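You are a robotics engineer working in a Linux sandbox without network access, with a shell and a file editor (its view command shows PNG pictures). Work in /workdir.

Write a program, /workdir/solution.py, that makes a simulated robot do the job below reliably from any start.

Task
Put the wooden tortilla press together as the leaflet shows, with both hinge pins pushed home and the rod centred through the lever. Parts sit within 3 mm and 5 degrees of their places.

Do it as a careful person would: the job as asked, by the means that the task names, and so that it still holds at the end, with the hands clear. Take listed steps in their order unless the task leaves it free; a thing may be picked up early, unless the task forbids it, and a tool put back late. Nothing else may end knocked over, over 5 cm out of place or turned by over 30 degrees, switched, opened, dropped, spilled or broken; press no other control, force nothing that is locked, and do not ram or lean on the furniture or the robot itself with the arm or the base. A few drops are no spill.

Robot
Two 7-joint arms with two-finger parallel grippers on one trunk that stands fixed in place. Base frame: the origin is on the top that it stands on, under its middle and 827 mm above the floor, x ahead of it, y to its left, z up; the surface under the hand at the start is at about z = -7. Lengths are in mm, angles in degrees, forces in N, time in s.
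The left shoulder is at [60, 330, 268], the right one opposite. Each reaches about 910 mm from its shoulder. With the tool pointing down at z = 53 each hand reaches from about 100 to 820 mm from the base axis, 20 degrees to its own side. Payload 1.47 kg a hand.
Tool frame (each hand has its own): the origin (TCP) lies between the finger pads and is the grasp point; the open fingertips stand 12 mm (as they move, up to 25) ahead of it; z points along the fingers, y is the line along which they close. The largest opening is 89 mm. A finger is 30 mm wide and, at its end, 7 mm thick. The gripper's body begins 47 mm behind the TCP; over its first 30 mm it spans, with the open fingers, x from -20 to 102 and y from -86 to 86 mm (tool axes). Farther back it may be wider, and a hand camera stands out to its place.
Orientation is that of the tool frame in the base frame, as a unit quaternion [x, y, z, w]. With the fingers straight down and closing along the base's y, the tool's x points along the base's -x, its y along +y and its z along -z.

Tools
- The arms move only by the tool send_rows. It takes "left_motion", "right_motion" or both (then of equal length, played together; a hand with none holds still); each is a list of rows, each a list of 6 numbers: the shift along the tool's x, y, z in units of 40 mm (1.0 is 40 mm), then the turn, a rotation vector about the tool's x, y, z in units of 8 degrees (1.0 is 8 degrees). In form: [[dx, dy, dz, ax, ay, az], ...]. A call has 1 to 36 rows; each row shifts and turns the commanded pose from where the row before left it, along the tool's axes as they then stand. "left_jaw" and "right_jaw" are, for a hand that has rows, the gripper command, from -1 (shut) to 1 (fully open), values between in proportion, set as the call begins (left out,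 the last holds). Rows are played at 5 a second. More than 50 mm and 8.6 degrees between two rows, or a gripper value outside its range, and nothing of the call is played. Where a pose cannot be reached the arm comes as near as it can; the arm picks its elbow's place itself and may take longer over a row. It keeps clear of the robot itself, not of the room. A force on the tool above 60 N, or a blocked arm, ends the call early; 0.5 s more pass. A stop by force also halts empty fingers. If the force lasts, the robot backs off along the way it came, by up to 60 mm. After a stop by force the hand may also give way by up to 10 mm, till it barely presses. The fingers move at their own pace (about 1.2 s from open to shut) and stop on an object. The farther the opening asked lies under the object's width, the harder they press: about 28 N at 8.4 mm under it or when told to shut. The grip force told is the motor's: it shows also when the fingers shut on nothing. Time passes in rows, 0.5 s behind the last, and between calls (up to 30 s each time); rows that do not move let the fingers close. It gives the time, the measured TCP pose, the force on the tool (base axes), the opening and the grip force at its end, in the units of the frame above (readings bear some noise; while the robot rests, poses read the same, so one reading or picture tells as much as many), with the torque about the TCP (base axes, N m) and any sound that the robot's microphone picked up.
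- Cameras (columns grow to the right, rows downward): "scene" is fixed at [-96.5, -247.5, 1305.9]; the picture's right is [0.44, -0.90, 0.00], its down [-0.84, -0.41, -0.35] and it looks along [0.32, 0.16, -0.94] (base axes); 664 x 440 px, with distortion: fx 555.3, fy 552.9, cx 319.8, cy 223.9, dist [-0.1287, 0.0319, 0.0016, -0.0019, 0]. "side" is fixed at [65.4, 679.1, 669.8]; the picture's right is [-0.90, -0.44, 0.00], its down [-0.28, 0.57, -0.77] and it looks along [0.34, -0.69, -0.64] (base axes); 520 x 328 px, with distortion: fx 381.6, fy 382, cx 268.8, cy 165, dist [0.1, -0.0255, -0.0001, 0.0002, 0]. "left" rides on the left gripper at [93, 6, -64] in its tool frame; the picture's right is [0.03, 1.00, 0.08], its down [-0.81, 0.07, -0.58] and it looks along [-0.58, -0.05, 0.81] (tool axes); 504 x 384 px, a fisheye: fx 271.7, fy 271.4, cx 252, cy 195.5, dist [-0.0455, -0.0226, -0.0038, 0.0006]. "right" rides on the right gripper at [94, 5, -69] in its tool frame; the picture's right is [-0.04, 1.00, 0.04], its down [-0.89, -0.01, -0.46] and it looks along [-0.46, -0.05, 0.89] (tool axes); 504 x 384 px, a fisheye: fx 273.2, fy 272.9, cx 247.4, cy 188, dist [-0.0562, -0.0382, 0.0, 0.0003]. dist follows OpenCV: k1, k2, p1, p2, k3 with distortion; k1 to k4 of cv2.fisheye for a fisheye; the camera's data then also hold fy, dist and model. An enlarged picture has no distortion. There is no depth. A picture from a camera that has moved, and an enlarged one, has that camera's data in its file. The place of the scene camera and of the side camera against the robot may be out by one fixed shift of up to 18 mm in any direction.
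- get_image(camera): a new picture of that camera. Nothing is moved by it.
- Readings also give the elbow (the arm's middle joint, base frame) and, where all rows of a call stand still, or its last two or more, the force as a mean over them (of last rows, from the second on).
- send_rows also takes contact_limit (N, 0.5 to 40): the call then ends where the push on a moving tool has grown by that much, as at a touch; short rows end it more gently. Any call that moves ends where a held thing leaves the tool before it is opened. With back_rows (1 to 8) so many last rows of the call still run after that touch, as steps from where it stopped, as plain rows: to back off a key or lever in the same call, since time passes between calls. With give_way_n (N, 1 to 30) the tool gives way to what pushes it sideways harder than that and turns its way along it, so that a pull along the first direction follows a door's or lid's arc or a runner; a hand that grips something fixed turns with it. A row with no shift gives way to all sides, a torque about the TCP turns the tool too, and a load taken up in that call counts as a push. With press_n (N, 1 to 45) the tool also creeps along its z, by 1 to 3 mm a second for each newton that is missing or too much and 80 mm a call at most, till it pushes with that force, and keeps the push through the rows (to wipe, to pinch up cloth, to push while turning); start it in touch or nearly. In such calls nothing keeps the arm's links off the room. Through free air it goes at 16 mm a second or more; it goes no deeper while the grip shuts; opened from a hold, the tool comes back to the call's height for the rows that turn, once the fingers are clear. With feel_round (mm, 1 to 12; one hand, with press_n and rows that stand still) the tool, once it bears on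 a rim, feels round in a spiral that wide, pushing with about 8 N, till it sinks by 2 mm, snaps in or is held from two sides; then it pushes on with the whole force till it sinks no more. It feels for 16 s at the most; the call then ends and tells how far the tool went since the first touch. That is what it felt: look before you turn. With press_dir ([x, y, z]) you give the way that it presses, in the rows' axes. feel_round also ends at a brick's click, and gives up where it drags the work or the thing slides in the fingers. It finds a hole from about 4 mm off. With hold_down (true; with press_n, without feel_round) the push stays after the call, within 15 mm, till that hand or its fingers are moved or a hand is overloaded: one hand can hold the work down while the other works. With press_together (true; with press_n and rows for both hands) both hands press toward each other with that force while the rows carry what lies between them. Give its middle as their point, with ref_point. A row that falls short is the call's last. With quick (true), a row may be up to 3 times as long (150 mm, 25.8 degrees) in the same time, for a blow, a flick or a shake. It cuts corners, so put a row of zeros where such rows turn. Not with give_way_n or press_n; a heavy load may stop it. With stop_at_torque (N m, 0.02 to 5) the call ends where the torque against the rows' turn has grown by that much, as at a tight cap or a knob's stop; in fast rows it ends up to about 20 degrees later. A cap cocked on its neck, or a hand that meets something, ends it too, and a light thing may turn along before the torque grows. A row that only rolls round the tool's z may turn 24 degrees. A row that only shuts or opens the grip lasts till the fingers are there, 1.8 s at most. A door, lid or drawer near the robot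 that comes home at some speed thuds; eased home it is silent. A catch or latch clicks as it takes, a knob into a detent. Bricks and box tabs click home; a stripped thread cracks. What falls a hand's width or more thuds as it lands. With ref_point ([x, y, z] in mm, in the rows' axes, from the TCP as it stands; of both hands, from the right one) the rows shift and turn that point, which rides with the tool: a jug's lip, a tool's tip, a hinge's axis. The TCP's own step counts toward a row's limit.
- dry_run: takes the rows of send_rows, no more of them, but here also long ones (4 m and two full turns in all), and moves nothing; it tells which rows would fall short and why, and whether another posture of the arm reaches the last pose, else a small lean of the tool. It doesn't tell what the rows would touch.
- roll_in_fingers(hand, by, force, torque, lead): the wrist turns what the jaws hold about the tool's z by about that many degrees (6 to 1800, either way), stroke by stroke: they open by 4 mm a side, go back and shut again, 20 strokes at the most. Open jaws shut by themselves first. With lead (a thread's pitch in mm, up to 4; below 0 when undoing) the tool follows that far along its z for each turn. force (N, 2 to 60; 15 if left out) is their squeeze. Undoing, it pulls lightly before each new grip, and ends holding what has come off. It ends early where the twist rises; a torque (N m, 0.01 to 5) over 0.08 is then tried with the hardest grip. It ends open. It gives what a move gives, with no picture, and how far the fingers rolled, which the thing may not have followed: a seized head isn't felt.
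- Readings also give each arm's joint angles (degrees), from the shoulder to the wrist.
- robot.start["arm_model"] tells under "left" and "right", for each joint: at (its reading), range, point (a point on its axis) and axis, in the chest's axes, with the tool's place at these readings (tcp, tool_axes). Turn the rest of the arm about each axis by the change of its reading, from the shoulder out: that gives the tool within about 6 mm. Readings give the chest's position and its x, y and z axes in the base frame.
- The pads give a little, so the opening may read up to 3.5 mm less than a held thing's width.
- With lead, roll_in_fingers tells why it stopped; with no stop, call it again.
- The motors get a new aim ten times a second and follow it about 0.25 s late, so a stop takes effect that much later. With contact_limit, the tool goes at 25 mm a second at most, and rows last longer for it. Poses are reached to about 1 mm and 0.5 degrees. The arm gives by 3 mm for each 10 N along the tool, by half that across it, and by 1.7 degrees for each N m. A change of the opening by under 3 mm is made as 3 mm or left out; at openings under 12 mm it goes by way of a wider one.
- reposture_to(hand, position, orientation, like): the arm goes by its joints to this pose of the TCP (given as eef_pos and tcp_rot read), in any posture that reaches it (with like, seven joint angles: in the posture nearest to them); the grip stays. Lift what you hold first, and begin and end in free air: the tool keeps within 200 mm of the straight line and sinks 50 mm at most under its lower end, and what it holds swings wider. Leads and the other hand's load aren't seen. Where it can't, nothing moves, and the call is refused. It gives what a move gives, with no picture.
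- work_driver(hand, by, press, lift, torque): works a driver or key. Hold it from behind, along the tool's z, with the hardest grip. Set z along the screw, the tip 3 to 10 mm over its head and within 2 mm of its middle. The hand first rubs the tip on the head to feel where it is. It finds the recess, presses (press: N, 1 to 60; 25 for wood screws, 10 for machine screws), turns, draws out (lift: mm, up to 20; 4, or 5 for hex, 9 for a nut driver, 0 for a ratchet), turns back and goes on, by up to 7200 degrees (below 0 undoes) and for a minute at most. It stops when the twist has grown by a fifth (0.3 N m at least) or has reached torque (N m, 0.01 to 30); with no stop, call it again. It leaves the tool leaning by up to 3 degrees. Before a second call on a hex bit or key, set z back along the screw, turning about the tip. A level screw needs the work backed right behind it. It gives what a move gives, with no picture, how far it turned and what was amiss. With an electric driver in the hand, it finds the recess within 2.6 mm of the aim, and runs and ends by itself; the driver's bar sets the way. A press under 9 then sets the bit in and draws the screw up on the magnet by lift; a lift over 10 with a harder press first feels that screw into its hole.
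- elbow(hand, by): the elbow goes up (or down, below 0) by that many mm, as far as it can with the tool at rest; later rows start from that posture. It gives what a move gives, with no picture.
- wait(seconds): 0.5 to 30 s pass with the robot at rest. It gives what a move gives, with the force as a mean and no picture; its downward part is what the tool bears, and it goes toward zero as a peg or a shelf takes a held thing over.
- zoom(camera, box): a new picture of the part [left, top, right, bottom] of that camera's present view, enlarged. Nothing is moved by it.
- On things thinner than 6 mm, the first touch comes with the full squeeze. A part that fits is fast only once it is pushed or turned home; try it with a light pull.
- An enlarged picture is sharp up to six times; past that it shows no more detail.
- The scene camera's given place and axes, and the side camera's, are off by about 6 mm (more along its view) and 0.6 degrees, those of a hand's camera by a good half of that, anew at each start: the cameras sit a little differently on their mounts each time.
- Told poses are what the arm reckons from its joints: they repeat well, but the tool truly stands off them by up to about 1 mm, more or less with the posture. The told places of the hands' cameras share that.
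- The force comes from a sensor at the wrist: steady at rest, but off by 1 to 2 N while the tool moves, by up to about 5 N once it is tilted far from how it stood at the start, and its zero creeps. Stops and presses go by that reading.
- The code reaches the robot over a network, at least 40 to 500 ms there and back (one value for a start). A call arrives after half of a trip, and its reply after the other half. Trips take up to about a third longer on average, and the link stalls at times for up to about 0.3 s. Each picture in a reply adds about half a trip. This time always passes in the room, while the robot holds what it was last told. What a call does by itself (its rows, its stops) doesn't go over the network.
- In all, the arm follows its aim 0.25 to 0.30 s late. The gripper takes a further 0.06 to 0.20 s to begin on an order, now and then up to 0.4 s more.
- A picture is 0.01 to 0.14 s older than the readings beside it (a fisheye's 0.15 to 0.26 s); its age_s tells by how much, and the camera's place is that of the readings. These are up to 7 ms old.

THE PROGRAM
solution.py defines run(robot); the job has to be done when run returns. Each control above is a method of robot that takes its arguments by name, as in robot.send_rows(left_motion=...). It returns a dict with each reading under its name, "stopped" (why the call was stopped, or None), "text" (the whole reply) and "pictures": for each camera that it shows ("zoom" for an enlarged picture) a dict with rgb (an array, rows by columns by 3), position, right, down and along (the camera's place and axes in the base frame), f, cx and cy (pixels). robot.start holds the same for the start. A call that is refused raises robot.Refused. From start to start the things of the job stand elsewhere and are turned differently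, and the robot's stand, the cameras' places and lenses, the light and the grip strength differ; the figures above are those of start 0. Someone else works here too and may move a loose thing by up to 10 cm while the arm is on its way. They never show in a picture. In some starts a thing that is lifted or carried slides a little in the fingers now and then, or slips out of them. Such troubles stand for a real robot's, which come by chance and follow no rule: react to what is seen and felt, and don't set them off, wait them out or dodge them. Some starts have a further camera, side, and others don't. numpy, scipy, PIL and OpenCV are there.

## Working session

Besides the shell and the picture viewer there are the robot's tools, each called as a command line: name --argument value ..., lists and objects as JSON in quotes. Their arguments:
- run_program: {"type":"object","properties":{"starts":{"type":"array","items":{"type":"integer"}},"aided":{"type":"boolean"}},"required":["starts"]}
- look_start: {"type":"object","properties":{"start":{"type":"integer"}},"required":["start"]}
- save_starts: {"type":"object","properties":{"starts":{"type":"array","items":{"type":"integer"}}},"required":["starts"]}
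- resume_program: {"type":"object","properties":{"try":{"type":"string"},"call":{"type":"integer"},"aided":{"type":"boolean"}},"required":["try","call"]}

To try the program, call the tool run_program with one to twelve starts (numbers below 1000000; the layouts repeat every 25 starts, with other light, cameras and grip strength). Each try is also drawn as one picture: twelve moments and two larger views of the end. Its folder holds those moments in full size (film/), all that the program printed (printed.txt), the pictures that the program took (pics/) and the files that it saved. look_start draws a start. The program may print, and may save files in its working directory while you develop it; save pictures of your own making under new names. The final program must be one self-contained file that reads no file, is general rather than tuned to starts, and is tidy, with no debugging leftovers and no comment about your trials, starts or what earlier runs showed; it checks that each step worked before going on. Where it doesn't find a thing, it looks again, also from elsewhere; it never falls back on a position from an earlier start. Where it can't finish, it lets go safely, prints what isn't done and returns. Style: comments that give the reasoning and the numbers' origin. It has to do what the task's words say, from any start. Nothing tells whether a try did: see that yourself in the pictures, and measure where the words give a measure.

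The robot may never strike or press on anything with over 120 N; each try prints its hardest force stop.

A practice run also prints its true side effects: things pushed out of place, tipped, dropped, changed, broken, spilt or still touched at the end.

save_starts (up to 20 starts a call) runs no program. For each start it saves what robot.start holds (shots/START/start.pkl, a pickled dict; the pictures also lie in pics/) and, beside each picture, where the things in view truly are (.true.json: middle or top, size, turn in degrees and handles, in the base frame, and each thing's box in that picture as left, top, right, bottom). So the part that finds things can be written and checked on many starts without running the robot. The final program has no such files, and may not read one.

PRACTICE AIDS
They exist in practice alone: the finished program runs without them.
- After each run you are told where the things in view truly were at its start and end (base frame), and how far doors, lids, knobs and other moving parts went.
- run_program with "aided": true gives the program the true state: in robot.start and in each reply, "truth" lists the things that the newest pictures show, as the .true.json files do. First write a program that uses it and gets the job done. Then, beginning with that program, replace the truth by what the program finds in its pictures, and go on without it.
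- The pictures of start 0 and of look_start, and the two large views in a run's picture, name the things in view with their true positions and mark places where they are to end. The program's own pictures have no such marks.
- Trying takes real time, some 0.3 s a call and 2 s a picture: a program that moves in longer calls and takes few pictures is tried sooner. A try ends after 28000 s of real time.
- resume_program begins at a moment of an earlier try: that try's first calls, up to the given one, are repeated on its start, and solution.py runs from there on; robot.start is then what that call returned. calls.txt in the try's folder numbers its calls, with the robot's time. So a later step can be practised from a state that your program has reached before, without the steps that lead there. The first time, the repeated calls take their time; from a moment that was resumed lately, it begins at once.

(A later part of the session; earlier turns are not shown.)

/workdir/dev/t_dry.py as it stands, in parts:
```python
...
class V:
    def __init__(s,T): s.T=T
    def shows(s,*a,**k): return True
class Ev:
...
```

```bash
cd /workdir && sed -i 's/def shows(s,\*a,\*\*k): return True/def shows(s,p,*a,**k): return np.ones(len(p),bool)/' dev/t_dry.py && cat src/d_vision.py src/e_detect.py
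```

```text
# ---------------------------------------------------------------------------
# Fitting shapes to the edges in pictures
# ---------------------------------------------------------------------------

def camera_pose(picture):
    axes = np.stack([picture["right"], picture["down"], picture["along"]], 1)
    return pose(Rotation.from_matrix(axes).as_matrix(), picture["position"])


class View:
    """An enlarged (so undistorted) picture from a hand's camera."""

    # Brightness and two colour differences of the logarithm: shade drops out of the last
    # two, and they count double because the wood's grain is mostly in the first.
    MIX = np.array([[0.3, 0.5, 0.2], [2.0, -2.0, 0.0], [0.0, 1.2, -1.2]], np.float32)
    LOG = np.log(np.arange(256, dtype=np.float32) + 15)  # the 15 damps the noise in the dark

    def __init__(self, picture, T, near=(), cast=0.0):
        self.T, self.near, self.f = T, list(near), picture["f"]  # near: the gripper and its load
        self.centre = np.array([picture["cx"], picture["cy"]]) - 0.5  # told from the pixel's corner
        self.rgb, self.cast = np.ascontiguousarray(picture["rgb"], np.uint8), np.float32(cast)

    def pixels(self, points):
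        p = carry(inv(self.T), points)
        return p[..., :2] / np.maximum(p[..., 2:], 1.0) * self.f + self.centre

    def shows(self, points, others=()):
        """Which points are in the frame and hidden neither by the hand nor by a thing."""
        uv = self.pixels(points)
        seen = ((uv > 5) & (uv < np.array(self.rgb.shape[1::-1]) - 6)).all(1)
        seen[seen] = ~hidden(points[seen], self.T[:3, 3], self.near + list(others))
        return seen

    def sample(self, uv):
        grid = uv.reshape(len(uv), -1, 2).astype(np.float32)
        rgb = cv2.remap(self.rgb, grid, None, cv2.INTER_LINEAR, borderMode=cv2.BORDER_REPLICATE)
        return cv2.transform(cv2.LUT(rgb, self.LOG), self.MIX).reshape(uv.shape[:-1] + (3,)) - self.cast


def paints(colours):
    """How red and how grey (steel, paper) colours are, 0 to 1. The first colour difference exceeds
    the second by at most 0.8 in wood and at least 1.1 in the red paint; no wood is colourless."""
    red = np.clip(0.5 + (colours[..., 1] - colours[..., 2] - 0.95) / 0.4, 0, 1)
    grey = np.clip(1.5 - (np.abs(colours[..., 1]) / 2 + np.abs(colours[..., 2])) / 0.25, 0, 1)
    return np.stack([red, grey], -1)


class Evidence:
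    """For points on a shape's outline, how sharp an edge the pictures show at each
    distance across it."""

    def __init__(self, shape, T, views, reach, others=(), most=260):
        self.bin = min(0.1, reach / 30)
        self.across = np.arange(-round(reach / self.bin), round(reach / self.bin) + 1) * self.bin
        parts = [self._look(shape, T, view, reach, others, most) for view in views]
        parts = [p for p in parts if p] or [(np.empty((0, 3)),) * 2 + (np.empty(0), np.empty((0, len(self.across))))]
        self.points, self.normals, self.pixel, self.edges = (np.concatenate(p) for p in zip(*parts))

    def _look(self, shape, T, view, reach, others, most):
        eye = carry(inv(T), view.T[:3, 3])
        lines = shape.outline(eye)
        lines = lines[view.shows(carry(T, lines[:, :3]), others)]
        normals = np.cross(unit(lines[:, :3] - eye), lines[:, 3:])
        keep = np.flatnonzero(np.linalg.norm(normals, axis=1) > 0.25)  # not seen end on
        if len(keep) < 6:
            return None
        keep = keep[np.linspace(0, len(keep) - 1, min(most, len(keep))).astype(int)]
        points, normals = lines[keep, :3], unit(normals[keep])
        uv = view.pixels(carry(T, points))
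        along = unit(view.pixels(carry(T, points + 0.1 * lines[keep, 3:])) - uv)
        across = along[:, ::-1] * [1, -1]
        per_mm = ((view.pixels(carry(T, points + 0.1 * normals)) - uv) * across).sum(1) / 0.1
        across, pixel = across * np.sign(per_mm)[:, None], 1 / np.abs(per_mm)
        span = int(reach / pixel.min()) + 7
        grid = uv[:, None, None] + np.arange(-span, span + 1)[:, None, None] * across[:, None, None] \
            + np.arange(-3, 4, 1.5)[:, None] * along[:, None, None]
        profile = view.sample(grid).mean(2)
        # Grain and shadows are soft: what is as steep at three times the blur is no edge.
        fine, soft = (np.linalg.norm(gaussian_filter1d(profile, blur, axis=1, order=1, mode="nearest"), axis=2)
                      for blur in (0.9, 2.7))
        before, here, after = fine[:, :-2], fine[:, 1:-1], fine[:, 2:]
        i, k = np.nonzero((here >= before) & (here > after))
        bend = np.minimum(before[i, k] - 2 * here[i, k] + after[i, k], -1e-9)
        place = (k + 1 - span + 0.5 * (before[i, k] - after[i, k]) / bend) * pixel[i]
        sharp = np.maximum(here[i, k] - soft[i, k + 1], 0) ** 2
        column = np.round((place - self.across[0]) / self.bin).astype(int)
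        inside = (column >= 0) & (column < len(self.across))
        edges = np.zeros((len(points), len(self.across)), np.float32)
        edges[i[inside], column[inside]] = (sharp / (sharp + 0.02 ** 2))[inside]  # half at a 10 % step
        return points, normals, pixel, edges

    def slopes(self, about):
        """How far each point moves across its edge per mm, per degree and per % of size."""
        arm = self.points - about
        return np.c_[self.normals, np.radians(np.cross(arm, self.normals)), (arm * self.normals).sum(1) / 100]

    def near(self, tolerance):
        return maximum_filter1d(self.edges, 2 * round(tolerance / self.bin) + 1, axis=1)

    def score(self, tolerance):
        """The share of the outline that lies on edges, less the share that would by chance; and
        the same for its worse half by corners, which is low where only a side or two happen to fit."""
        if len(self.points) < 15:
            return 0.0, 0.0
        near = self.near(tolerance)
        chance = near[:, np.abs(self.across) > 2 * tolerance].mean()
        on_edge = (near[:, len(self.across) // 2] - chance) / (1 - chance)
        corner = (self.points > self.points.mean(0)) @ (1, 2, 4)
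        by_corner = np.bincount(corner, on_edge)[corner] / np.bincount(corner)[corner]
        return float(on_edge.mean()), float(np.sort(by_corner)[:len(corner) // 2].mean())

    def search(self, slopes, random):
        """The step, in units of its spread, that puts most points on edges: a cloud of
        guesses that is drawn together round its best."""
        some = np.linspace(0, len(slopes) - 1, min(450, len(slopes))).astype(int)
        moves = (slopes[some] / self.bin).astype(np.float32)
        size = np.sqrt((slopes ** 2).sum(1).mean())
        guesses = random.normal(size=(4000, slopes.shape[1]))
        guesses[0] = 0
        for scatter in (0.4, 0.25, 0.15, 0.08, 0.04):
            tolerance = max(0.6 * scatter * size, 0.7 * np.median(self.pixel))
            table = gaussian_filter1d(self.near(tolerance)[some], tolerance / self.bin / 2, axis=1)
            table[:, [0, -1]] = table.mean(1, keepdims=True)
            columns = guesses.astype(np.float32) @ moves.T + len(self.across) / 2
            columns = np.clip(columns, 0, len(self.across) - 1).astype(np.int32)
            merit = table[np.arange(len(some)), columns].mean(1) - 0.002 * (guesses ** 2).sum(1)
            best = guesses[np.argsort(-merit)[:40]]
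            guesses = np.repeat(best, 30, 0)
            guesses += scatter * random.normal(size=guesses.shape) * random.random((len(guesses), 1))
        return best[0]

    def settle(self, slopes, step, home, window):
        """Robust least squares from `step` onto the nearest edges, held lightly at `home`."""
        rows = np.arange(len(slopes))
        for narrow in (1.0, 0.7, 0.5, 0.4):
            width = np.maximum(window * narrow, self.pixel)
            off = self.across - (slopes @ step)[:, None]
            column = (self.edges * np.exp(-0.5 * (off / width[:, None]) ** 2)).argmax(1)
            found, sharp = self.across[column], self.edges[rows, column]
            for _ in range(3):
                # Neighbouring points err alike, so each counts as if good to 0.5 mm + 2 pixels.
                weight = sharp / (1 + ((found - slopes @ step) / width) ** 2) ** 2 / (0.5 + 2 * self.pixel) ** 2
                step = np.linalg.solve((slopes.T * weight) @ slopes + np.eye(len(step)),
                                       (slopes.T * weight) @ found + home)
        return step


def freedom(T, frame, shifts, turns, size=0.0):
    """Spreads (mm along and degrees about the axes of `frame`, % of size) as the columns
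    of the steps that a shape at pose T may take."""
    axes = T[:3, :3].T @ frame[:3, :3]
    steps = np.zeros((7, 7))
    steps[:3, :3], steps[3:6, 3:6], steps[6, 6] = axes * shifts, axes * turns, size
    return steps


Fit = namedtuple("Fit", "T score worse_half paint size")
FOUND = 0.4  # from near by, a shape that is there scores 0.5 to 0.9, one that is not under 0.35
PAINTED = 0.1  # the least vote on its paint, which runs from -1 to 1


def painted(shape, T):
    """The points at which a shape at a pose shows paint, and which. Steel on end mirrors the table instead."""
    shown = shape.paint[(shape.paint[:, 3] == RED) | (abs(T[2, 0]) < 0.6)]
    return carry(T, shown[:, :3]), shown[:, 3].astype(int)


def paint_votes(points, paint, views, others):
    """For each point the views' votes on whether it shows its paint (1) or not (-1), and how many
    were cast. Red that is seen against another red thing proves nothing. Glare may wash it out along
    its stripe, so it counts half a radius to either side of that too."""
    votes, voters, reds = np.zeros(len(points)), 0, [t for t in others if t.kind in ("pin", "lever")]
    for view in views if len(points) else ():
        eye = view.T[:3, 3]
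        seen = view.shows(points, others) & ~((paint == RED) & hidden(2 * points - eye, eye, reds))
        aside = np.outer(paint == RED, 4.5 * unit(np.cross(points[1] - points[0], points[0] - eye)))
        shown = paints(view.sample(view.pixels(np.array([points - aside, points, points + aside])))).max(0)
        votes += seen * (2 * shown[np.arange(len(points)), paint] - 1)
        voters += seen.sum()
    return votes, voters


def fit(shape, T, views, spread, others=(), about=(0, 0, 0), tolerance=0.6, search=True, most=260):
    """Move a shape from pose T, within `spread` about its point `about`, onto the edges in
    the views. Gives its pose, its scores (0 chance, 1 all edges there) and a size factor."""
    random = np.random.default_rng(0)
    gone, about, size = np.zeros(spread.shape[1]), np.array(about, float), 1.0
    for rough in ([True] if search else []) + [False]:
        reach = 5 * tolerance + (3 * np.abs(spread[:3]).max() + 1.5 * np.abs(spread[3:6]).max()) * rough
        seen = Evidence(shape, T, views, reach, others, most)
        if len(seen.points) < 15:
            return Fit(T, 0.0, 0.0, 0.0, 1.0)
        slopes = seen.slopes(about) @ spread
        step = seen.search(slopes, random) if rough else np.r_[np.zeros(len(gone) - 1), gone[-1]]
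        step = seen.settle(slopes, step, -np.r_[gone[:-1], 0], 1.6 * tolerance)
        move = spread @ step
        T, size = T @ pose(at=about) @ nudge(move) @ pose(at=-about), 1 + move[6] / 100
        gone = np.r_[gone[:-1] + step[:-1], step[-1]]
    votes, voters = paint_votes(*painted(shape, T), views, others)
    score, worse_half = Evidence(shape, T, views, 6 * tolerance, others, most).score(tolerance)
    paint = votes.sum() / max(voters, 1)
    score += 0.15 * paint  # shiny steel has soft edges
    if not len(votes):  # bare wood has no paint to show; steel on end only just passes
        paint = 2 * PAINTED if len(shape.paint) else 1.0
    return Fit(T, score, worse_half, paint, size)


def borne_out(found, least):
    """Whether a fit has a `least` score and shows its paint; a clear outline makes up for dull paint."""
    return found.score > least and found.paint > PAINTED - 0.6 * (found.score > 0.6)


def fit_firmly(shape, T, views, tight, loose, *args, clearly=0.07, **options):
    """A fit within a tight spread, unless a loose one is clearly better: given room that it
    doesn't need, a shape may settle on the wrong one of two close edges."""
    first = fit(shape, T, views, tight, *args, **options)
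    second = fit(shape, T, views, loose, *args, **options)
    return second if second.score > first.score + clearly else first


def lengthwise(shape, T, views, others):
    """A round part's sides fit wherever it is along its axis, so slide its first stripe onto its paint.
    Pale wood can pass for steel, so paint counts only where it stands out from what is on either side."""
    start, end, paint = shape.paint[0, 0] - 1, shape.paint[11, 0] + 1, int(shape.paint[0, 3])
    slides, axis = np.arange(-50, 50, 0.25), carry(T, np.outer(np.arange(start - 50, end + 51, 0.25), X))
    votes = np.zeros(len(axis))
    for view in views:
        across = shape.boxes[0, 1, 1] * unit(np.cross(T[:3, 0], T[:3, 3] - view.T[:3, 3]))
        colours = view.sample(view.pixels(np.array([axis + by * across for by in (-1.8, 1.8, -0.5, 0, 0.5)])))
        stands_out = np.linalg.norm(colours[2:, None] - colours[:2], axis=3).min(1).max(0) > 0.2
        vote, _ = paint_votes(axis, paint, [view], others)
        votes += np.where(stands_out, vote, -np.abs(vote))
    merit = np.convolve(votes, np.ones(round((end - start) / 0.25)), "valid")[:len(slides)]
    return T @ shift(slides[np.argmax(gaussian_filter1d(merit, 4) - 0.05 * np.abs(slides))])


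def crosswise(shape, found, views, others, **options):
    """The highlight on steel and the edge of its shadow can pass for its sides. Such a fit lies
    a radius aside and misses the paint, so try from either side of it."""
    aside = 3.5 * unit(np.cross(Z, found.T[:3, 0]))
    fits = [fit(shape, pose(at=side * aside) @ found.T, views, freedom(found.T, pose(), 0.7, (0, 0, 1)), others,
                search=False, **options) for side in (-1, 1) if found.paint < PAINTED]
    return max([found] + [f for f in fits if f.paint > 0.7], key=lambda f: f.score + f.paint / 4)


def end_for_end(shape, T, views, others):
    """A post's body fits either way round, so turn the post if its other end shows more of a tenon."""
    tenon, body = Joinery(1, shape.boxes[1:]), Thing("post", Blocks(shape.boxes[:1]), T)
    turned = T @ pose(at=shape.boxes[0].sum(0)) @ turn(X, 180)
    here, there = (Evidence(tenon, P, views, 5, [body, *others]).score(0.8)[0] for P in (T, turned))
    return turned if there > max(here + 0.15, 0.3) else T


# ---------------------------------------------------------------------------
# Finding things on the table
# ---------------------------------------------------------------------------

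class Chart:
    """Views from above, merged into one map for each height: only what really is at that
    height coincides in all of them. A map's layers are edges of eight directions, red and steel."""

    CELL = 2.0
    CORNER, CELLS = np.array([40.0, -520.0]), np.array([380, 520])  # all that the hands can reach
< truncated lines 266-300 >
...          # Where few views agree that counts for less.
            merged = total[..., :-1] / (total[..., -1:] / np.float32(100) + 0.7)
            self.maps[z] = np.moveaxis(merged, 2, 0).astype(np.int8, "C")
        return self.maps[z]

    def places(self, shape, rest, count):
        """The likeliest (merit, pose) of a shape, turned about z and shifted from its pose `rest`."""
        lines = shape.outline(carry(inv(rest), rest[:3, 3] + 400 * Z))
        lines = lines[carry(rest, lines[:, :3])[:, 2] < 160]  # higher up the views hardly overlap
        lines = lines[np.linspace(0, len(lines) - 1, int(np.clip(len(lines) / 8, 40, 120))).astype(int)]
        ways = lines[:, 3:] @ rest[:3, :3].T
        points, bearings = carry(rest, lines[:, :3]), np.degrees(np.arctan2(ways[:, 1], ways[:, 0]))
        spots, paint = painted(shape, rest)
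        points = np.r_[points, spots]
        maps = [self.map(z) for z in points[:, 2]]
        best, yaws = np.zeros(self.CELLS, np.int16), np.zeros(self.CELLS)
        radius = max(np.linalg.norm(points[:, :2], axis=1).max(), 25)
        for yaw in np.arange(0, 360, np.degrees(4 / radius)):  # steps of 4 mm at the rim
            cells = np.round(carry(turn(Z, yaw), points)[:, :2] / self.CELL).astype(int)
            (x0, y0), (x1, y1) = (-cells.min(0)).clip(0), self.CELLS - cells.max(0).clip(0)
            if x0 < x1 and y0 < y1:
                total = np.zeros((x1 - x0, y1 - y0), np.int16)
                directions = np.round((bearings + yaw) / 22.5).astype(int) % 8
                for layers, (x, y), k in zip(maps, cells, np.r_[directions, 8 + paint]):
                    total += layers[k, x0 + x:x1 + x, y0 + y:y1 + y]
                better = total > best[x0:x1, y0:y1]
                best[x0:x1, y0:y1][better], yaws[x0:x1, y0:y1][better] = total[better], yaw
        peaks = np.argwhere((best == cv2.dilate(best, np.ones((7, 7)))) & (best > 0))
        peaks = peaks[np.argsort(-best[tuple(peaks.T)])[:count]]
        return [(best[x, y] / len(points), shift(*place) @ turn(Z, yaws[x, y]) @ rest)
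                for (x, y), place in zip(peaks, self.CORNER + self.CELL * peaks)]


KIT = {"plate": 1, "lever": 1, "pin": 2, "rod": 1, "tall post": 2, "short post": 2}  # the plainest to see first


class Stocktaking:
    """Puts on the bench what some views from above show. The chart proposes places, a fit in
    the views themselves decides, and what has been found rules out its room for the rest."""

    SEEN = 0.3  # from so far off, things score less than FOUND

    def __init__(self, bench, overviews):
        self.bench, self.overviews, self.views = bench, overviews, sum(overviews, [])
        self.chart, self.before = Chart(self.views), bench.loose

    def reconcile(self, shape, T, size=0.0):
        """The arms disagree by up to 2 mm, which a fit in the views of both takes for 3 mm of height.
        So fit a shape in each overview alone, and shift the views till it is in one place in all."""
        fits = [(fit(shape, T, views, freedom(T, pose(), (2, 2, 3), (0, 0, 0.4), size), tolerance=0.7), views)
                for views in self.overviews]
        note("  reconcile", *[(round(f.score, 2), round(f.size, 4), f.T[:3, 3]) for f, _ in fits])  # dev
        fits = [(found, views) for found, views in fits if found.score > FOUND]
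        if not fits:
            return T, 1.0
        T = T @ nudge(np.mean([offset(T, found.T) for found, _ in fits], 0))
        for found, views in fits:
            for view in views:
                change = pose(at=(T - found.T)[:3, 3])
                view.T, view.near = change @ view.T, [thing.at(change @ thing.T) for thing in view.near]
        self.chart = Chart(self.views)
        return T, np.mean([found.size for found, _ in fits])

    def fitted(self, shape, T, kind, size=0.0, leaning=False):
        points = carry(T, shape.outline(carry(inv(T), T[:3, 3] + 400 * Z))[::9, :3])
        shares = np.array([view.shows(points).mean() for view in self.views])
        views = [self.views[i] for i in np.argsort(-shares)[:None if kind == "board" else 8] if shares[i]]
        spin = 170 / np.ptp(points, axis=0).max()
        flat = freedom(T, pose(), (2.5, 2.5, 0.7 + 1.5 * size), (0, 0, max(spin, 0.5)), size)
        others = self.bench.things(self.bench.press if kind == "base" else ())
        coarsely = dict(others=others, tolerance=0.9, most=120)
        if kind == "leaflet":
            return fit(shape, T, views, freedom(T, T, (8, 2, 2), (2, 1, 1)), others, tolerance=1.2)
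        if leaning:
            T = fit(shape, T, views, freedom(T, pose(), 3, min(2.5 * spin, 8)), **coarsely).T
            return fit(shape, T, views, freedom(T, pose(), 1.5, min(spin, 4)), **coarsely)
        if kind in ROUND:  # which may lie across an edge
            found = fit_firmly(shape, T, views, flat, freedom(T, pose(), 3, 1.5 * spin), **coarsely)
            return crosswise(shape, found, views, **coarsely) if found.score > self.SEEN else found
        if "post" in kind:
            found = fit(shape, T, views, flat, **coarsely)
            T = end_for_end(shape, found.T, views, others) if found.score > self.SEEN else found.T
            return found if T is found.T else fit(shape, T, views, 0 * flat, search=False, **coarsely)
        return fit(shape, T, views, flat, others, tolerance=0.9)

    def likeliest(self, shape, rests, count):
        places = [place for rest in rests for place in self.chart.places(shape, rest, count)]
        return [T for _, T in sorted(places, key=lambda place: -place[0])]

    def sized(self, kind, guesses, doubt):
        """The best fit from some guesses of pose and of the kit's size, and the size by that fit."""
        found, s = max(((self.fitted(make_shapes(s)[kind], T, kind, doubt), s) for T, s in guesses),
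                       key=lambda pair: pair[0].score)
        note("  sized", kind, round(found.score, 2), s * found.size, found.T[:3, 3])  # dev
        return found, round(s * found.size, 4)

    def size_up(self):
        """The base tells the table's height, which is within 1 cm of z = -7, and the kit's size;
        the board, being three times as long, then tells that size better."""
        bench = self.bench
        guesses = sorted(((*place, s) for s in np.arange(0.9, 1.09, 0.03) for z in (10, 18, 26)
                          for place in self.chart.places(make_shapes(s)["base"], shift(z=z), 1)), key=lambda g: -g[0])
        base, s = self.sized("base", [(T, s) for _, T, s in guesses[:3]], 1.5)
        base, s = self.sized("base", [(base.T @ turn(Z, flip), s + more)
                                      for flip in (0, 180) for more in (-0.01, 0, 0.01)], 0.7)
        if base.score < self.SEEN:
            return False
        place, size = self.reconcile(make_shapes(s)["base"], base.T, 0.5)
        s = round(s * size, 4)
        board, board_size = self.sized("board", [(T, s + more) for more in (-0.006, 0, 0.006) for T in self.likeliest(
            make_shapes(s + more)["board"], [shift(z=place[2, 3] - 15 * s)], 1)], 0.3)
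        s = board_size if board.score > FOUND else s
        bench.scale, bench.shapes, bench.table = s, make_shapes(s), place[2, 3] - 25 * s
        bench.press = [Thing("base", bench.shapes["base"], place)]
        return True

    def find_press(self):
        bench, shape = self.bench, Group(self.bench.press)
        guesses = [bench.base.T] + self.likeliest(shape, [shift(z=bench.base.T[2, 3])], 3)
        found = max((self.fitted(shape, T, "base") for T in guesses), key=lambda f: f.score)
        note("  press", round(found.score, 2), offset(bench.base.T, found.T))  # dev
        if found.score > self.SEEN:
            bench.put_press(self.reconcile(shape, found.T)[0])
        return found.score > self.SEEN

    def can_lie(self, thing):
        """Whether a thing is borne by something and not inside anything; the board's sockets and cradles
        are hollow. The leaflet's margin looks just like the rod, which therefore has to be clear of it."""
        def gap_to(own, kinds, boxes=None):
            solids = [t.solids()[:boxes] for t in self.bench.things() if t.kind in kinds]
            return clearance(own, np.concatenate(solids)) if solids else np.inf

        whole = thing.solids()
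        bottom = extent(whole)[0]
        level = thing.kind not in ROUND and np.abs(thing.T[2, :3]).max() > 0.9995  # then its middle must be borne
        foot = placed(shift(*thing.T[:2, 3], bottom), box(3, 3, (0, 1))[None]) if level else whole
        height = bottom - self.bench.table
        return min(height, gap_to(foot, ("board", "base", *KIT))) < 4 \
            and min(height, gap_to(whole, ("board",), 1), gap_to(whole, ("base", "stand", *KIT))) > -4 \
            and (thing.kind != "rod" or gap_to(whole, ("stand",)) > 12)

    def guesses(self, kind, leaning):
        """Where a thing may be: in one of its seats, where it was, or on the table or on something flat."""
        bench, shape = self.bench, self.bench.shapes[kind]
        board = bench.table + 10 * bench.scale
        if kind == "board":
            return self.likeliest(shape, [shift(z=board)], 2)
        if kind == "leaflet":  # leaning back, away from the robot
            return [T for T in self.likeliest(shape, [shift(z=bench.table) @ turn(X, 63)], 60) if T[0, 1] > 0.3][:8]
        levels = [bench.table, board] + [t.T[2, 3] + t.shape.boxes[0, 1, 2] for t in bench.things()
                                         if t.kind in ("base", "plate")]
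        levels += [board + 15 * bench.scale] * leaning  # on the sockets
        levels += [extent(t.solids())[1] for t in bench.things() if (t.kind, kind) == ("plate", "lever")]
        rests = [raised(T, z) for T in (leaning_poses if leaning else resting_poses)(kind, shape) for z in levels]
        rests += [shift(z=board + CRADLES[2] * bench.scale)] * (kind == "rod")
        lying = (T for T in self.likeliest(shape, rests, 30) if self.can_lie(Thing(kind, shape, T)))
        seats = [bench.base.T @ seat.T for seat in bench.seats() if seat.kind == kind]
        if kind in ROUND:
            seats = [lengthwise(shape, T @ shift(x), self.views, bench.things()) for T in seats for x in (-40, 40)]
        stayed = [t.T for t in self.before if t.kind == kind]
        return seats + stayed + list(itertools.islice(lying, 100 if leaning else 30 if "post" in kind else 12))

    def background(self, thing):
        """The score of a thing in the first survey's views, if no such part lay there: then it is a
        figment. That holds only as long as what the first survey found is not in doubt."""
        views, parts = self.bench.at_first
        if any(part.kind == t.kind == thing.kind and gap(part.T, t.T)[0] < 15
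               for part in parts for t in [thing, *self.bench.doubted]):
            return 0.0
        spread = freedom(thing.T, pose(), 1, 1)
        return max(0.0, fit(thing.shape, thing.T, views, spread, tolerance=0.9, search=False, most=120).score)

    def candidates(self, kind, leaning=False):
        """The things of a kind that the views bear out, each with its merit; most real ones have over 1."""
        bench, shape = self.bench, self.bench.shapes[kind]
        for T in self.guesses(kind, leaning):
            found = self.fitted(shape, T, kind, leaning=leaning)
            thing = Thing(kind, shape, upright(kind, found.T))
            possible = kind not in KIT or self.can_lie(thing) or bench.seat_of(thing)
            if possible and borne_out(found, self.SEEN):
                doubts = sum(t.kind == kind and gap(t.T, found.T)[0] < 8 for t in bench.doubted)
                expected = kind in FLAT and bool(bench.seat_of(thing)) \
                    or not doubts and any(t.kind == kind and gap(t.T, found.T)[0] < 4 for t in self.before)
                # A shadow can look just like the rod, but it does not lie in the cradles.
                cradled = any(np.linalg.norm(carry(t.T, CRADLES * bench.scale) - found.T[:3, 3]) < 20
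                              for t in bench.fixed if (t.kind, kind) == ("board", "rod"))
                # With more freedom, a shape fits better by chance too.
                merit = found.score + found.worse_half + (found.paint - 1) / 2 - 0.2 * leaning
                thing.why = round(found.score, 2), round(found.worse_half, 2), round(found.paint, 2), leaning  # dev
                yield merit + cradled + 0.3 * expected - 0.7 * doubts - self.background(thing), thing

    def lacking(self, kind):
        return KIT.get(kind, 1) - sum(t.kind == kind for t in self.bench.things())

    def accept(self, candidates, least):
        """Put the best of some candidates on the bench, as far as they are lacking and have a `least` merit."""
        bench = self.bench
        for merit, thing in sorted(candidates, key=lambda candidate: -candidate[0]):
            alike = [t for t in bench.things() if t.kind == thing.kind]
            if all(gap(t.T, thing.T)[0] > 15 and clearance(t.solids(), thing.solids()) > -8 for t in alike):
                note("  cand", thing.kind, self.lacking(thing.kind) * (merit > least), round(merit, 2), *thing.why, thing.T[:3, 3], thing.T[2, :3])  # dev
                if merit < least or not self.lacking(thing.kind):
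                    return
                (bench.loose if thing.kind in KIT else bench.fixed).append(thing)
                if thing.kind == "leaflet":
                    bench.fixed.append(Thing("stand", bench.shapes["leaflet's stand"], thing.T))

    def find(self, kind, thoroughly):
        """Put the things of a kind that are plain to see on the bench; `thoroughly`, the likeliest for
        the rest too. The faintest count only once each hand has looked over the table twice."""
        lying = list(self.candidates(kind)) if self.lacking(kind) else []
        self.accept(lying, 1)
        if thoroughly and self.lacking(kind):
            leaning = list(self.candidates(kind, leaning=True)) if kind in KIT else []
            self.accept(lying + leaning, 0.65 if kind in KIT and len(self.overviews) < 4 else -np.inf)

    def run(self):
        """Gives the kinds of things that were not found. Small parts hide one another, so the
        faint ones are left till the plain ones are known."""
        bench = self.bench
        bench.fixed, bench.loose = [], []
        if not (self.find_press() if bench.press else self.size_up()):
            return ["base"]
        large, small = ["board", "leaflet", *FLAT], [kind for kind in KIT if kind not in FLAT]
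        for kinds, thoroughly in ((large, True), (small, False), (small, True)):
            for kind in kinds:
                self.find(kind, thoroughly)
        missing = list(filter(self.lacking, large + small))
        if not missing and not bench.at_first[0]:
            bench.at_first = self.views, [thing.at(thing.T) for thing in bench.things()]
        return missing
```

```bash
cd /workdir && cat src/f_hand.py; (timeout 500 python dev/t_dry.py 0 2>&1 | tail -20)
```

```text
# ---------------------------------------------------------------------------
# One hand: its moves and its camera
# ---------------------------------------------------------------------------

class Trouble(Exception):
    """A step did not go as planned."""


class Lost(Trouble):
    """Something is not where it was thought to be."""


class NoWay(Trouble):
    """An arm cannot get somewhere."""


def rows_between(start, end, count):
    """Rows for a straight move; their units are 40 mm and 8 degrees. The robot rounds a row's
    shift to 0.1 mm, so each row makes up for the rounding of those before it."""
    whole, reached, rows = offset(start, end), pose(), []
    for k in range(1, count + 1):
        step = offset(reached, nudge(whole * k / count))
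        step[:3] = step[:3].round(1)
        reached = reached @ nudge(step)
        rows.append((step / [40, 40, 40, 8, 8, 8]).tolist())
    return rows


class Hand:
    OPEN = 89.0

    def __init__(self, robot, name):
        start = robot.start
        self.robot, self.name = robot, name
        self.arm = Arm(start["arm_model"][name], pose(np.array(start["chest axes"]).T, start["chest position"]))
        self.shoulder = self.arm.points[0]
        self.read(start)
        self.aim = self.T
        self.lens = start["pictures"][name]
        self.mount = inv(self.T) @ camera_pose(self.lens)
        self.told_mounts = [self.mount]
        self.calibrated, self.cast = False, 0.0
        self.load, self.load_width = None, 0.0  # the part in the fingers, posed in the tool frame
        self.refused = []  # tool poses that turned out to be of no use
        self.side = np.sign(self.shoulder[1])
        # Turned out and back so far that the shoulder's motor, which is on each arm's left, is out of the way.
        self.parked = np.array([15 * self.side - 145, -6, 0, 113, 0, 73, 0])
        x, y, z = self.mount[:3, 3]
        # Gripper body, cable box, camera, its bracket and wrist, each with about 4 mm to spare.
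        self.body = np.array([box((-24, 35), 55, (-80, -45)), box((-37, 42), 55, (-160, -75)),
                              box((-59, -30), 22, (-122, -76)),
                              box((x - 26, x + 25), (y - 26, y + 26), (z - 42, z + 9)),
                              box((30, x), (y - 22, y + 22), (-150, z - 20)), box(48, 48, (-310, -150))])

    def read(self, reply):
        self.T = pose(Rotation.from_quat(reply[self.name + "_tcp_rot"]).as_matrix(), reply[self.name + "_eef_pos"])
        self.q = np.array(reply[self.name + "_joint angles"])
        self.width = reply[self.name + "_width"]
        self.force = np.array(reply[self.name + "_ft_force"])
        self.stopped = reply.get("stopped")
        self.reply = reply  # dev

    def solids(self, T, width, load=None):
        solids = placed(T, np.r_[finger_boxes(width), self.body])
        return np.r_[solids, placed(T @ load.T, load.shape.boxes)] if load else solids

    def forearm(self, q):
        """Cubes that cover the wrist's knuckle and the forearm."""
        _, joints, _ = self.arm.forward(q)
        middles = np.linspace(joints[0, 5], joints[0, 3], 5)
        return placed(pose(), box(45, 45, 45) + middles[:, None])

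    def bulk(self, postures, width=30):
        """The room that the arm takes in some postures: the gripper's solids, and balls (middle and
        radius) round its column, links and motor housings, sized by where the robot stops itself."""
        tools, at, axis = self.arm.forward(postures)
        at, axis, tcp = at.swapaxes(0, 1), axis.swapaxes(0, 1), tools[:, :3, 3]
        links = [(at[j] - less * axis[j], at[j] + more * axis[j], 63)
                 for j, less, more in ((1, 45, 72), (3, 55, 55), (5, 35, 35))]
        links += [(at[1] * (1, 1, 0), at[1] - 125 * Z, 77), (at[1] - 100 * Z, at[1], 66), (at[1], at[2], 63),
                  ((at[1] + 2 * at[3]) / 3, at[3], 95), (at[3], at[5], 78),
                  (tcp - 320 * tools[:, :3, 2], tcp - 170 * tools[:, :3, 2], 62)]
        starts, ends, radii = zip(*links)
        balls = np.c_[np.linspace(starts, ends, 5, axis=2).reshape(-1, 3), np.repeat(radii, 5 * len(tools))]
        return balls, np.concatenate([self.solids(T, width)[:-1] for T in tools])

    def obey(self, reply, may_stop=False):
        """Take in a call's reply, and raise what was not meant to happen."""
        self.read(reply)
        if self.stopped:
            self.aim = self.T
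        if self.load and self.width < self.load_width - 4:
            self.load = None
            note("SLIP at", self.T[:3, 3], self.width, self.stopped)  # dev
            # Take any push off, and open: a pin may be caught by its shaft, and would lift its post.
            slacken, self.aim = rows_between(self.aim, self.T, 2), self.T
            self.send(slacken, self.load_width + 8)
            raise Lost("a part slipped out of the fingers")
        if self.stopped and not may_stop:
            raise Lost(self.stopped)

    def swing(self, q):
        """Go by the joints to a posture."""
        T = self.arm.tool_at(q)
        note("  swing", self.name, T[:3, 3].round(), q.round(), "from", self.q.round(), self.reply["time_s"])  # dev
        try:
            reply = self.robot.reposture_to(hand=self.name, position=T[:3, 3].tolist(), like=q.tolist(),
                                            orientation=Rotation.from_matrix(T[:3, :3]).as_quat().tolist())
        except self.robot.Refused as refusal:
            raise NoWay(str(refusal)) from None
        self.aim = T
        self.obey(reply)

    def reaches(self, path):
        """Whether the robot would pass some poses in straight lines from here."""
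        rows = [row for start, end in zip([self.aim] + path, path) for row in rows_between(start, end, 6)]
        reply = self.robot.dry_run(**{self.name + "_motion": rows})
        if "short" in reply["text"]: note("  DRY", reply["text"][-150:])  # dev
        return self.name + " hand would fall short" not in reply

    def send(self, rows, width=None, **options):
        jaw = {} if width is None else {self.name + "_jaw": float(np.clip(2 * width / self.OPEN - 1, -1, 1))}
        self.obey(self.robot.send_rows(**{self.name + "_motion": np.asarray(rows, float).tolist()}, **jaw, **options),
                  may_stop=bool(options))

    def glide(self, goal, speed=120.0, **options):
        """Move in a straight line at `speed` mm/s. A row lasts 0.2 s, and it adds to the pose
        last commanded, not to the one reached."""
        start, whole = self.aim, offset(self.aim, goal)
        count = int(np.clip(np.ceil(max(np.linalg.norm(whole[:3]) / (0.2 * speed),
                                        np.linalg.norm(whole[3:]) / 5)), 1, 36))
        self.aim = goal
        self.send(rows_between(start, goal, count), **options)
        if self.stopped:
            gone = offset(start, self.T)[:3] @ whole[:3] / max(whole[:3] @ whole[:3], 1e-6)
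            self.aim = start @ nudge(whole * np.r_[[gone] * 3, [np.clip(gone, 0, 1)] * 3])
            aside = (self.T - self.aim)[:3, 3]  # by more than 1.5 mm, it has given way for good
            self.aim[:3, 3] += unit(aside) * max(0, np.linalg.norm(aside) - 1.5)
        note("  glide", self.name[0], whole.round(1), "err", offset(goal, self.T).round(2), "F", self.force, "w", self.width, self.stopped and self.stopped[26:70], self.reply["time_s"])  # dev

    def lower(self, goal):
        """Go down gently, since something may have been moved into the way."""
        self.glide(goal, 25, contact_limit=6)
        if gap(self.T, goal)[0] > 3:
            raise Lost("the hand met something")

    def drive(self, goal, most):
        """Push on to a pose with at most about `most` N; gives by how much it fell short. The arm
        yields by a millimetre to every 1.5 N, sideways too, which would cant a pin in its bore.
        So the aim is led by what the readings lack, and taken back at the end. It also gives
        way to a push from the side, which would wedge the pin."""
        way, idle = unit(goal[:3, 3] - self.aim[:3, 3]), self.force
        for _ in range(30):
            lack, felt = goal[:3, 3] - self.T[:3, 3], self.force - idle
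            short, spare = lack @ way, most + felt @ way
            if short < 0.5 or spare < 0:
                break
            aside = lack - short * way
            aside = unit(aside) * np.clip(np.linalg.norm(aside) - 0.6, 0, 0.7)  # poses scatter by 0.6 mm anyway
            aside += (felt - (felt @ way) * way) / 4
            self.glide(pose(at=min(short, 8, 1.5 + spare / 2.5) * way + aside) @ self.aim, 14)
        self.glide(pose(at=-short * way) @ goal, 25)
        return short

    def coax(self, goal, spread):
        """Ease the rod on to a pose; tells whether it got there. Where it sticks, more force would only
        lever the tall posts out. So it touches lightly at places scattered within `spread` mm of its
        way (by the golden angle), which finds the bore and works the lever into line."""
        way = unit(goal[:3, 3] - self.aim[:3, 3])
        for k in range(14):
            end = pose(at=spread * np.sqrt(k / 13) * carry(turn(way, 137.5 * (k - 1)), -Z)) @ goal
            short = (end - self.aim)[:3, 3] @ way
            if k:
                self.glide(pose(at=-(short + 0.5) * way) @ end, 5)
            self.glide(end, 4, contact_limit=1.8 + k / 10)
            if (end - self.aim)[:3, 3] @ way < 1:
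                return True
        return False

    def press(self, way, force, rows, **options):
        """Let the robot press along a direction of the base frame for some rows."""
        self.send(np.zeros((rows, 6)), press_n=force, press_dir=(way @ self.T[:3, :3]).tolist(), **options)
        note("  press", self.name[0], force, options, offset(self.aim, self.T).round(1), "F", self.force, self.stopped and self.stopped[26:90], self.reply["time_s"])  # dev
        self.aim = self.T

    def jaws(self, width):
        if abs(width - self.width) > 1:
            self.send(np.zeros((1, 6)), width)
        note("  jaws", round(width, 1), self.width, self.reply[self.name + "_grip_force"], self.force, self.reply["time_s"])  # dev

    def rest(self):
        self.obey(self.robot.wait(seconds=0.5))

    def window(self, T, point, radius):
        """The box of the fisheye picture that shows a ball round a point, with the tool at T,
        and the share of it that is within the frame."""
        p = carry(inv(T @ self.mount), point)
        if p[2] < 30:
            return None, 0.0
        half = min(radius / p[2], 0.6)
        lens = self.lens
        K = np.array([[lens["f"], 0, lens["cx"]], [0, lens["fy"], lens["cy"]], [0, 0, 1]])
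        corners = p[:2] / p[2] + half * np.array([[[-1.0, -1], [1, -1], [-1, 1], [1, 1]]])
        u, v = np.sort(cv2.fisheye.distortPoints(corners, K, np.array(lens["dist"], float))[0], axis=0).T
        wanted = np.array([[u[1], v[1]], [u[2], v[2]]])
        within = np.clip(wanted, 0, lens["rgb"].shape[1::-1])
        return within.ravel().tolist(), np.diff(within, axis=0).prod() / max(np.diff(wanted, axis=0).prod(), 1)

    def zoom(self, point, radius):
        frame, share = self.window(self.T, point, radius)
        if share < 0.3:
            return None
        picture = self.robot.zoom(camera=self.name, box=frame)["pictures"]["zoom"]
        self.told_mounts.append(inv(self.T) @ camera_pose(picture))
        return picture

    def in_sight(self, T):
        """What hides things from the camera with the tool at T."""
        return [gripper_in_sight(T, self.width)] + ([self.load.at(T @ self.load.T)] if self.load else [])

    def views(self, point, radius):
        """A list with an enlarged view of a ball round a point; empty if that is out of sight."""
        picture = self.zoom(point, radius)
        if picture is None:
            return []
        # The camera's pose is told with more digits than the tool's, so it gives the tool's.
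        told = np.mean(self.told_mounts, 0)
        tool = camera_pose(picture) @ inv(pose(Rotation.from_matrix(told[:3, :3]).as_matrix(), told[:3, 3]))
        return [View(picture, tool @ self.mount, self.in_sight(tool), self.cast)]

    def calibrate(self):
        """The camera's told place is up to 9 mm out; the open fingers show where it really
        is, and their grey pads show its colour cast."""
        pictures = [self.zoom(carry(self.T, (0, side * 47, 0)), 33) for side in (-1, 1)]
        views = [View(p, self.mount) for p in pictures if p]
        outline = open_finger_outline(88.7)
        T = fit(outline, pose(), views, freedom(pose(), self.mount, (2.5, 2.5, 5), 0.3), tolerance=0.25).T
        T, score, *_ = fit(outline, T, views, freedom(pose(), self.mount, (0.5, 0.5, 1), 1), tolerance=0.2,
                           search=False)
        note("calibrate", self.name, round(score, 2), offset(self.mount, inv(T) @ self.mount))  # dev
        if score > 0.6:
            self.mount, self.calibrated = inv(T) @ self.mount, True
            pads = carry(T, list(itertools.product((-8, 0, 8), (-44.3, 44.3), (-15, -5, 5))))
            self.cast = np.median(np.vstack([v.sample(v.pixels(pads))[v.shows(pads)] for v in views]), 0) * (0, 1, 1)
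start 0
   undone [] 71s routes 122 3s max 0.2s legs [ 0 98 15  9] shR1 shL3 plR3 piL4 piL1 piR9 piR1 taR1 taL2 leL1 roL4 roL0
```

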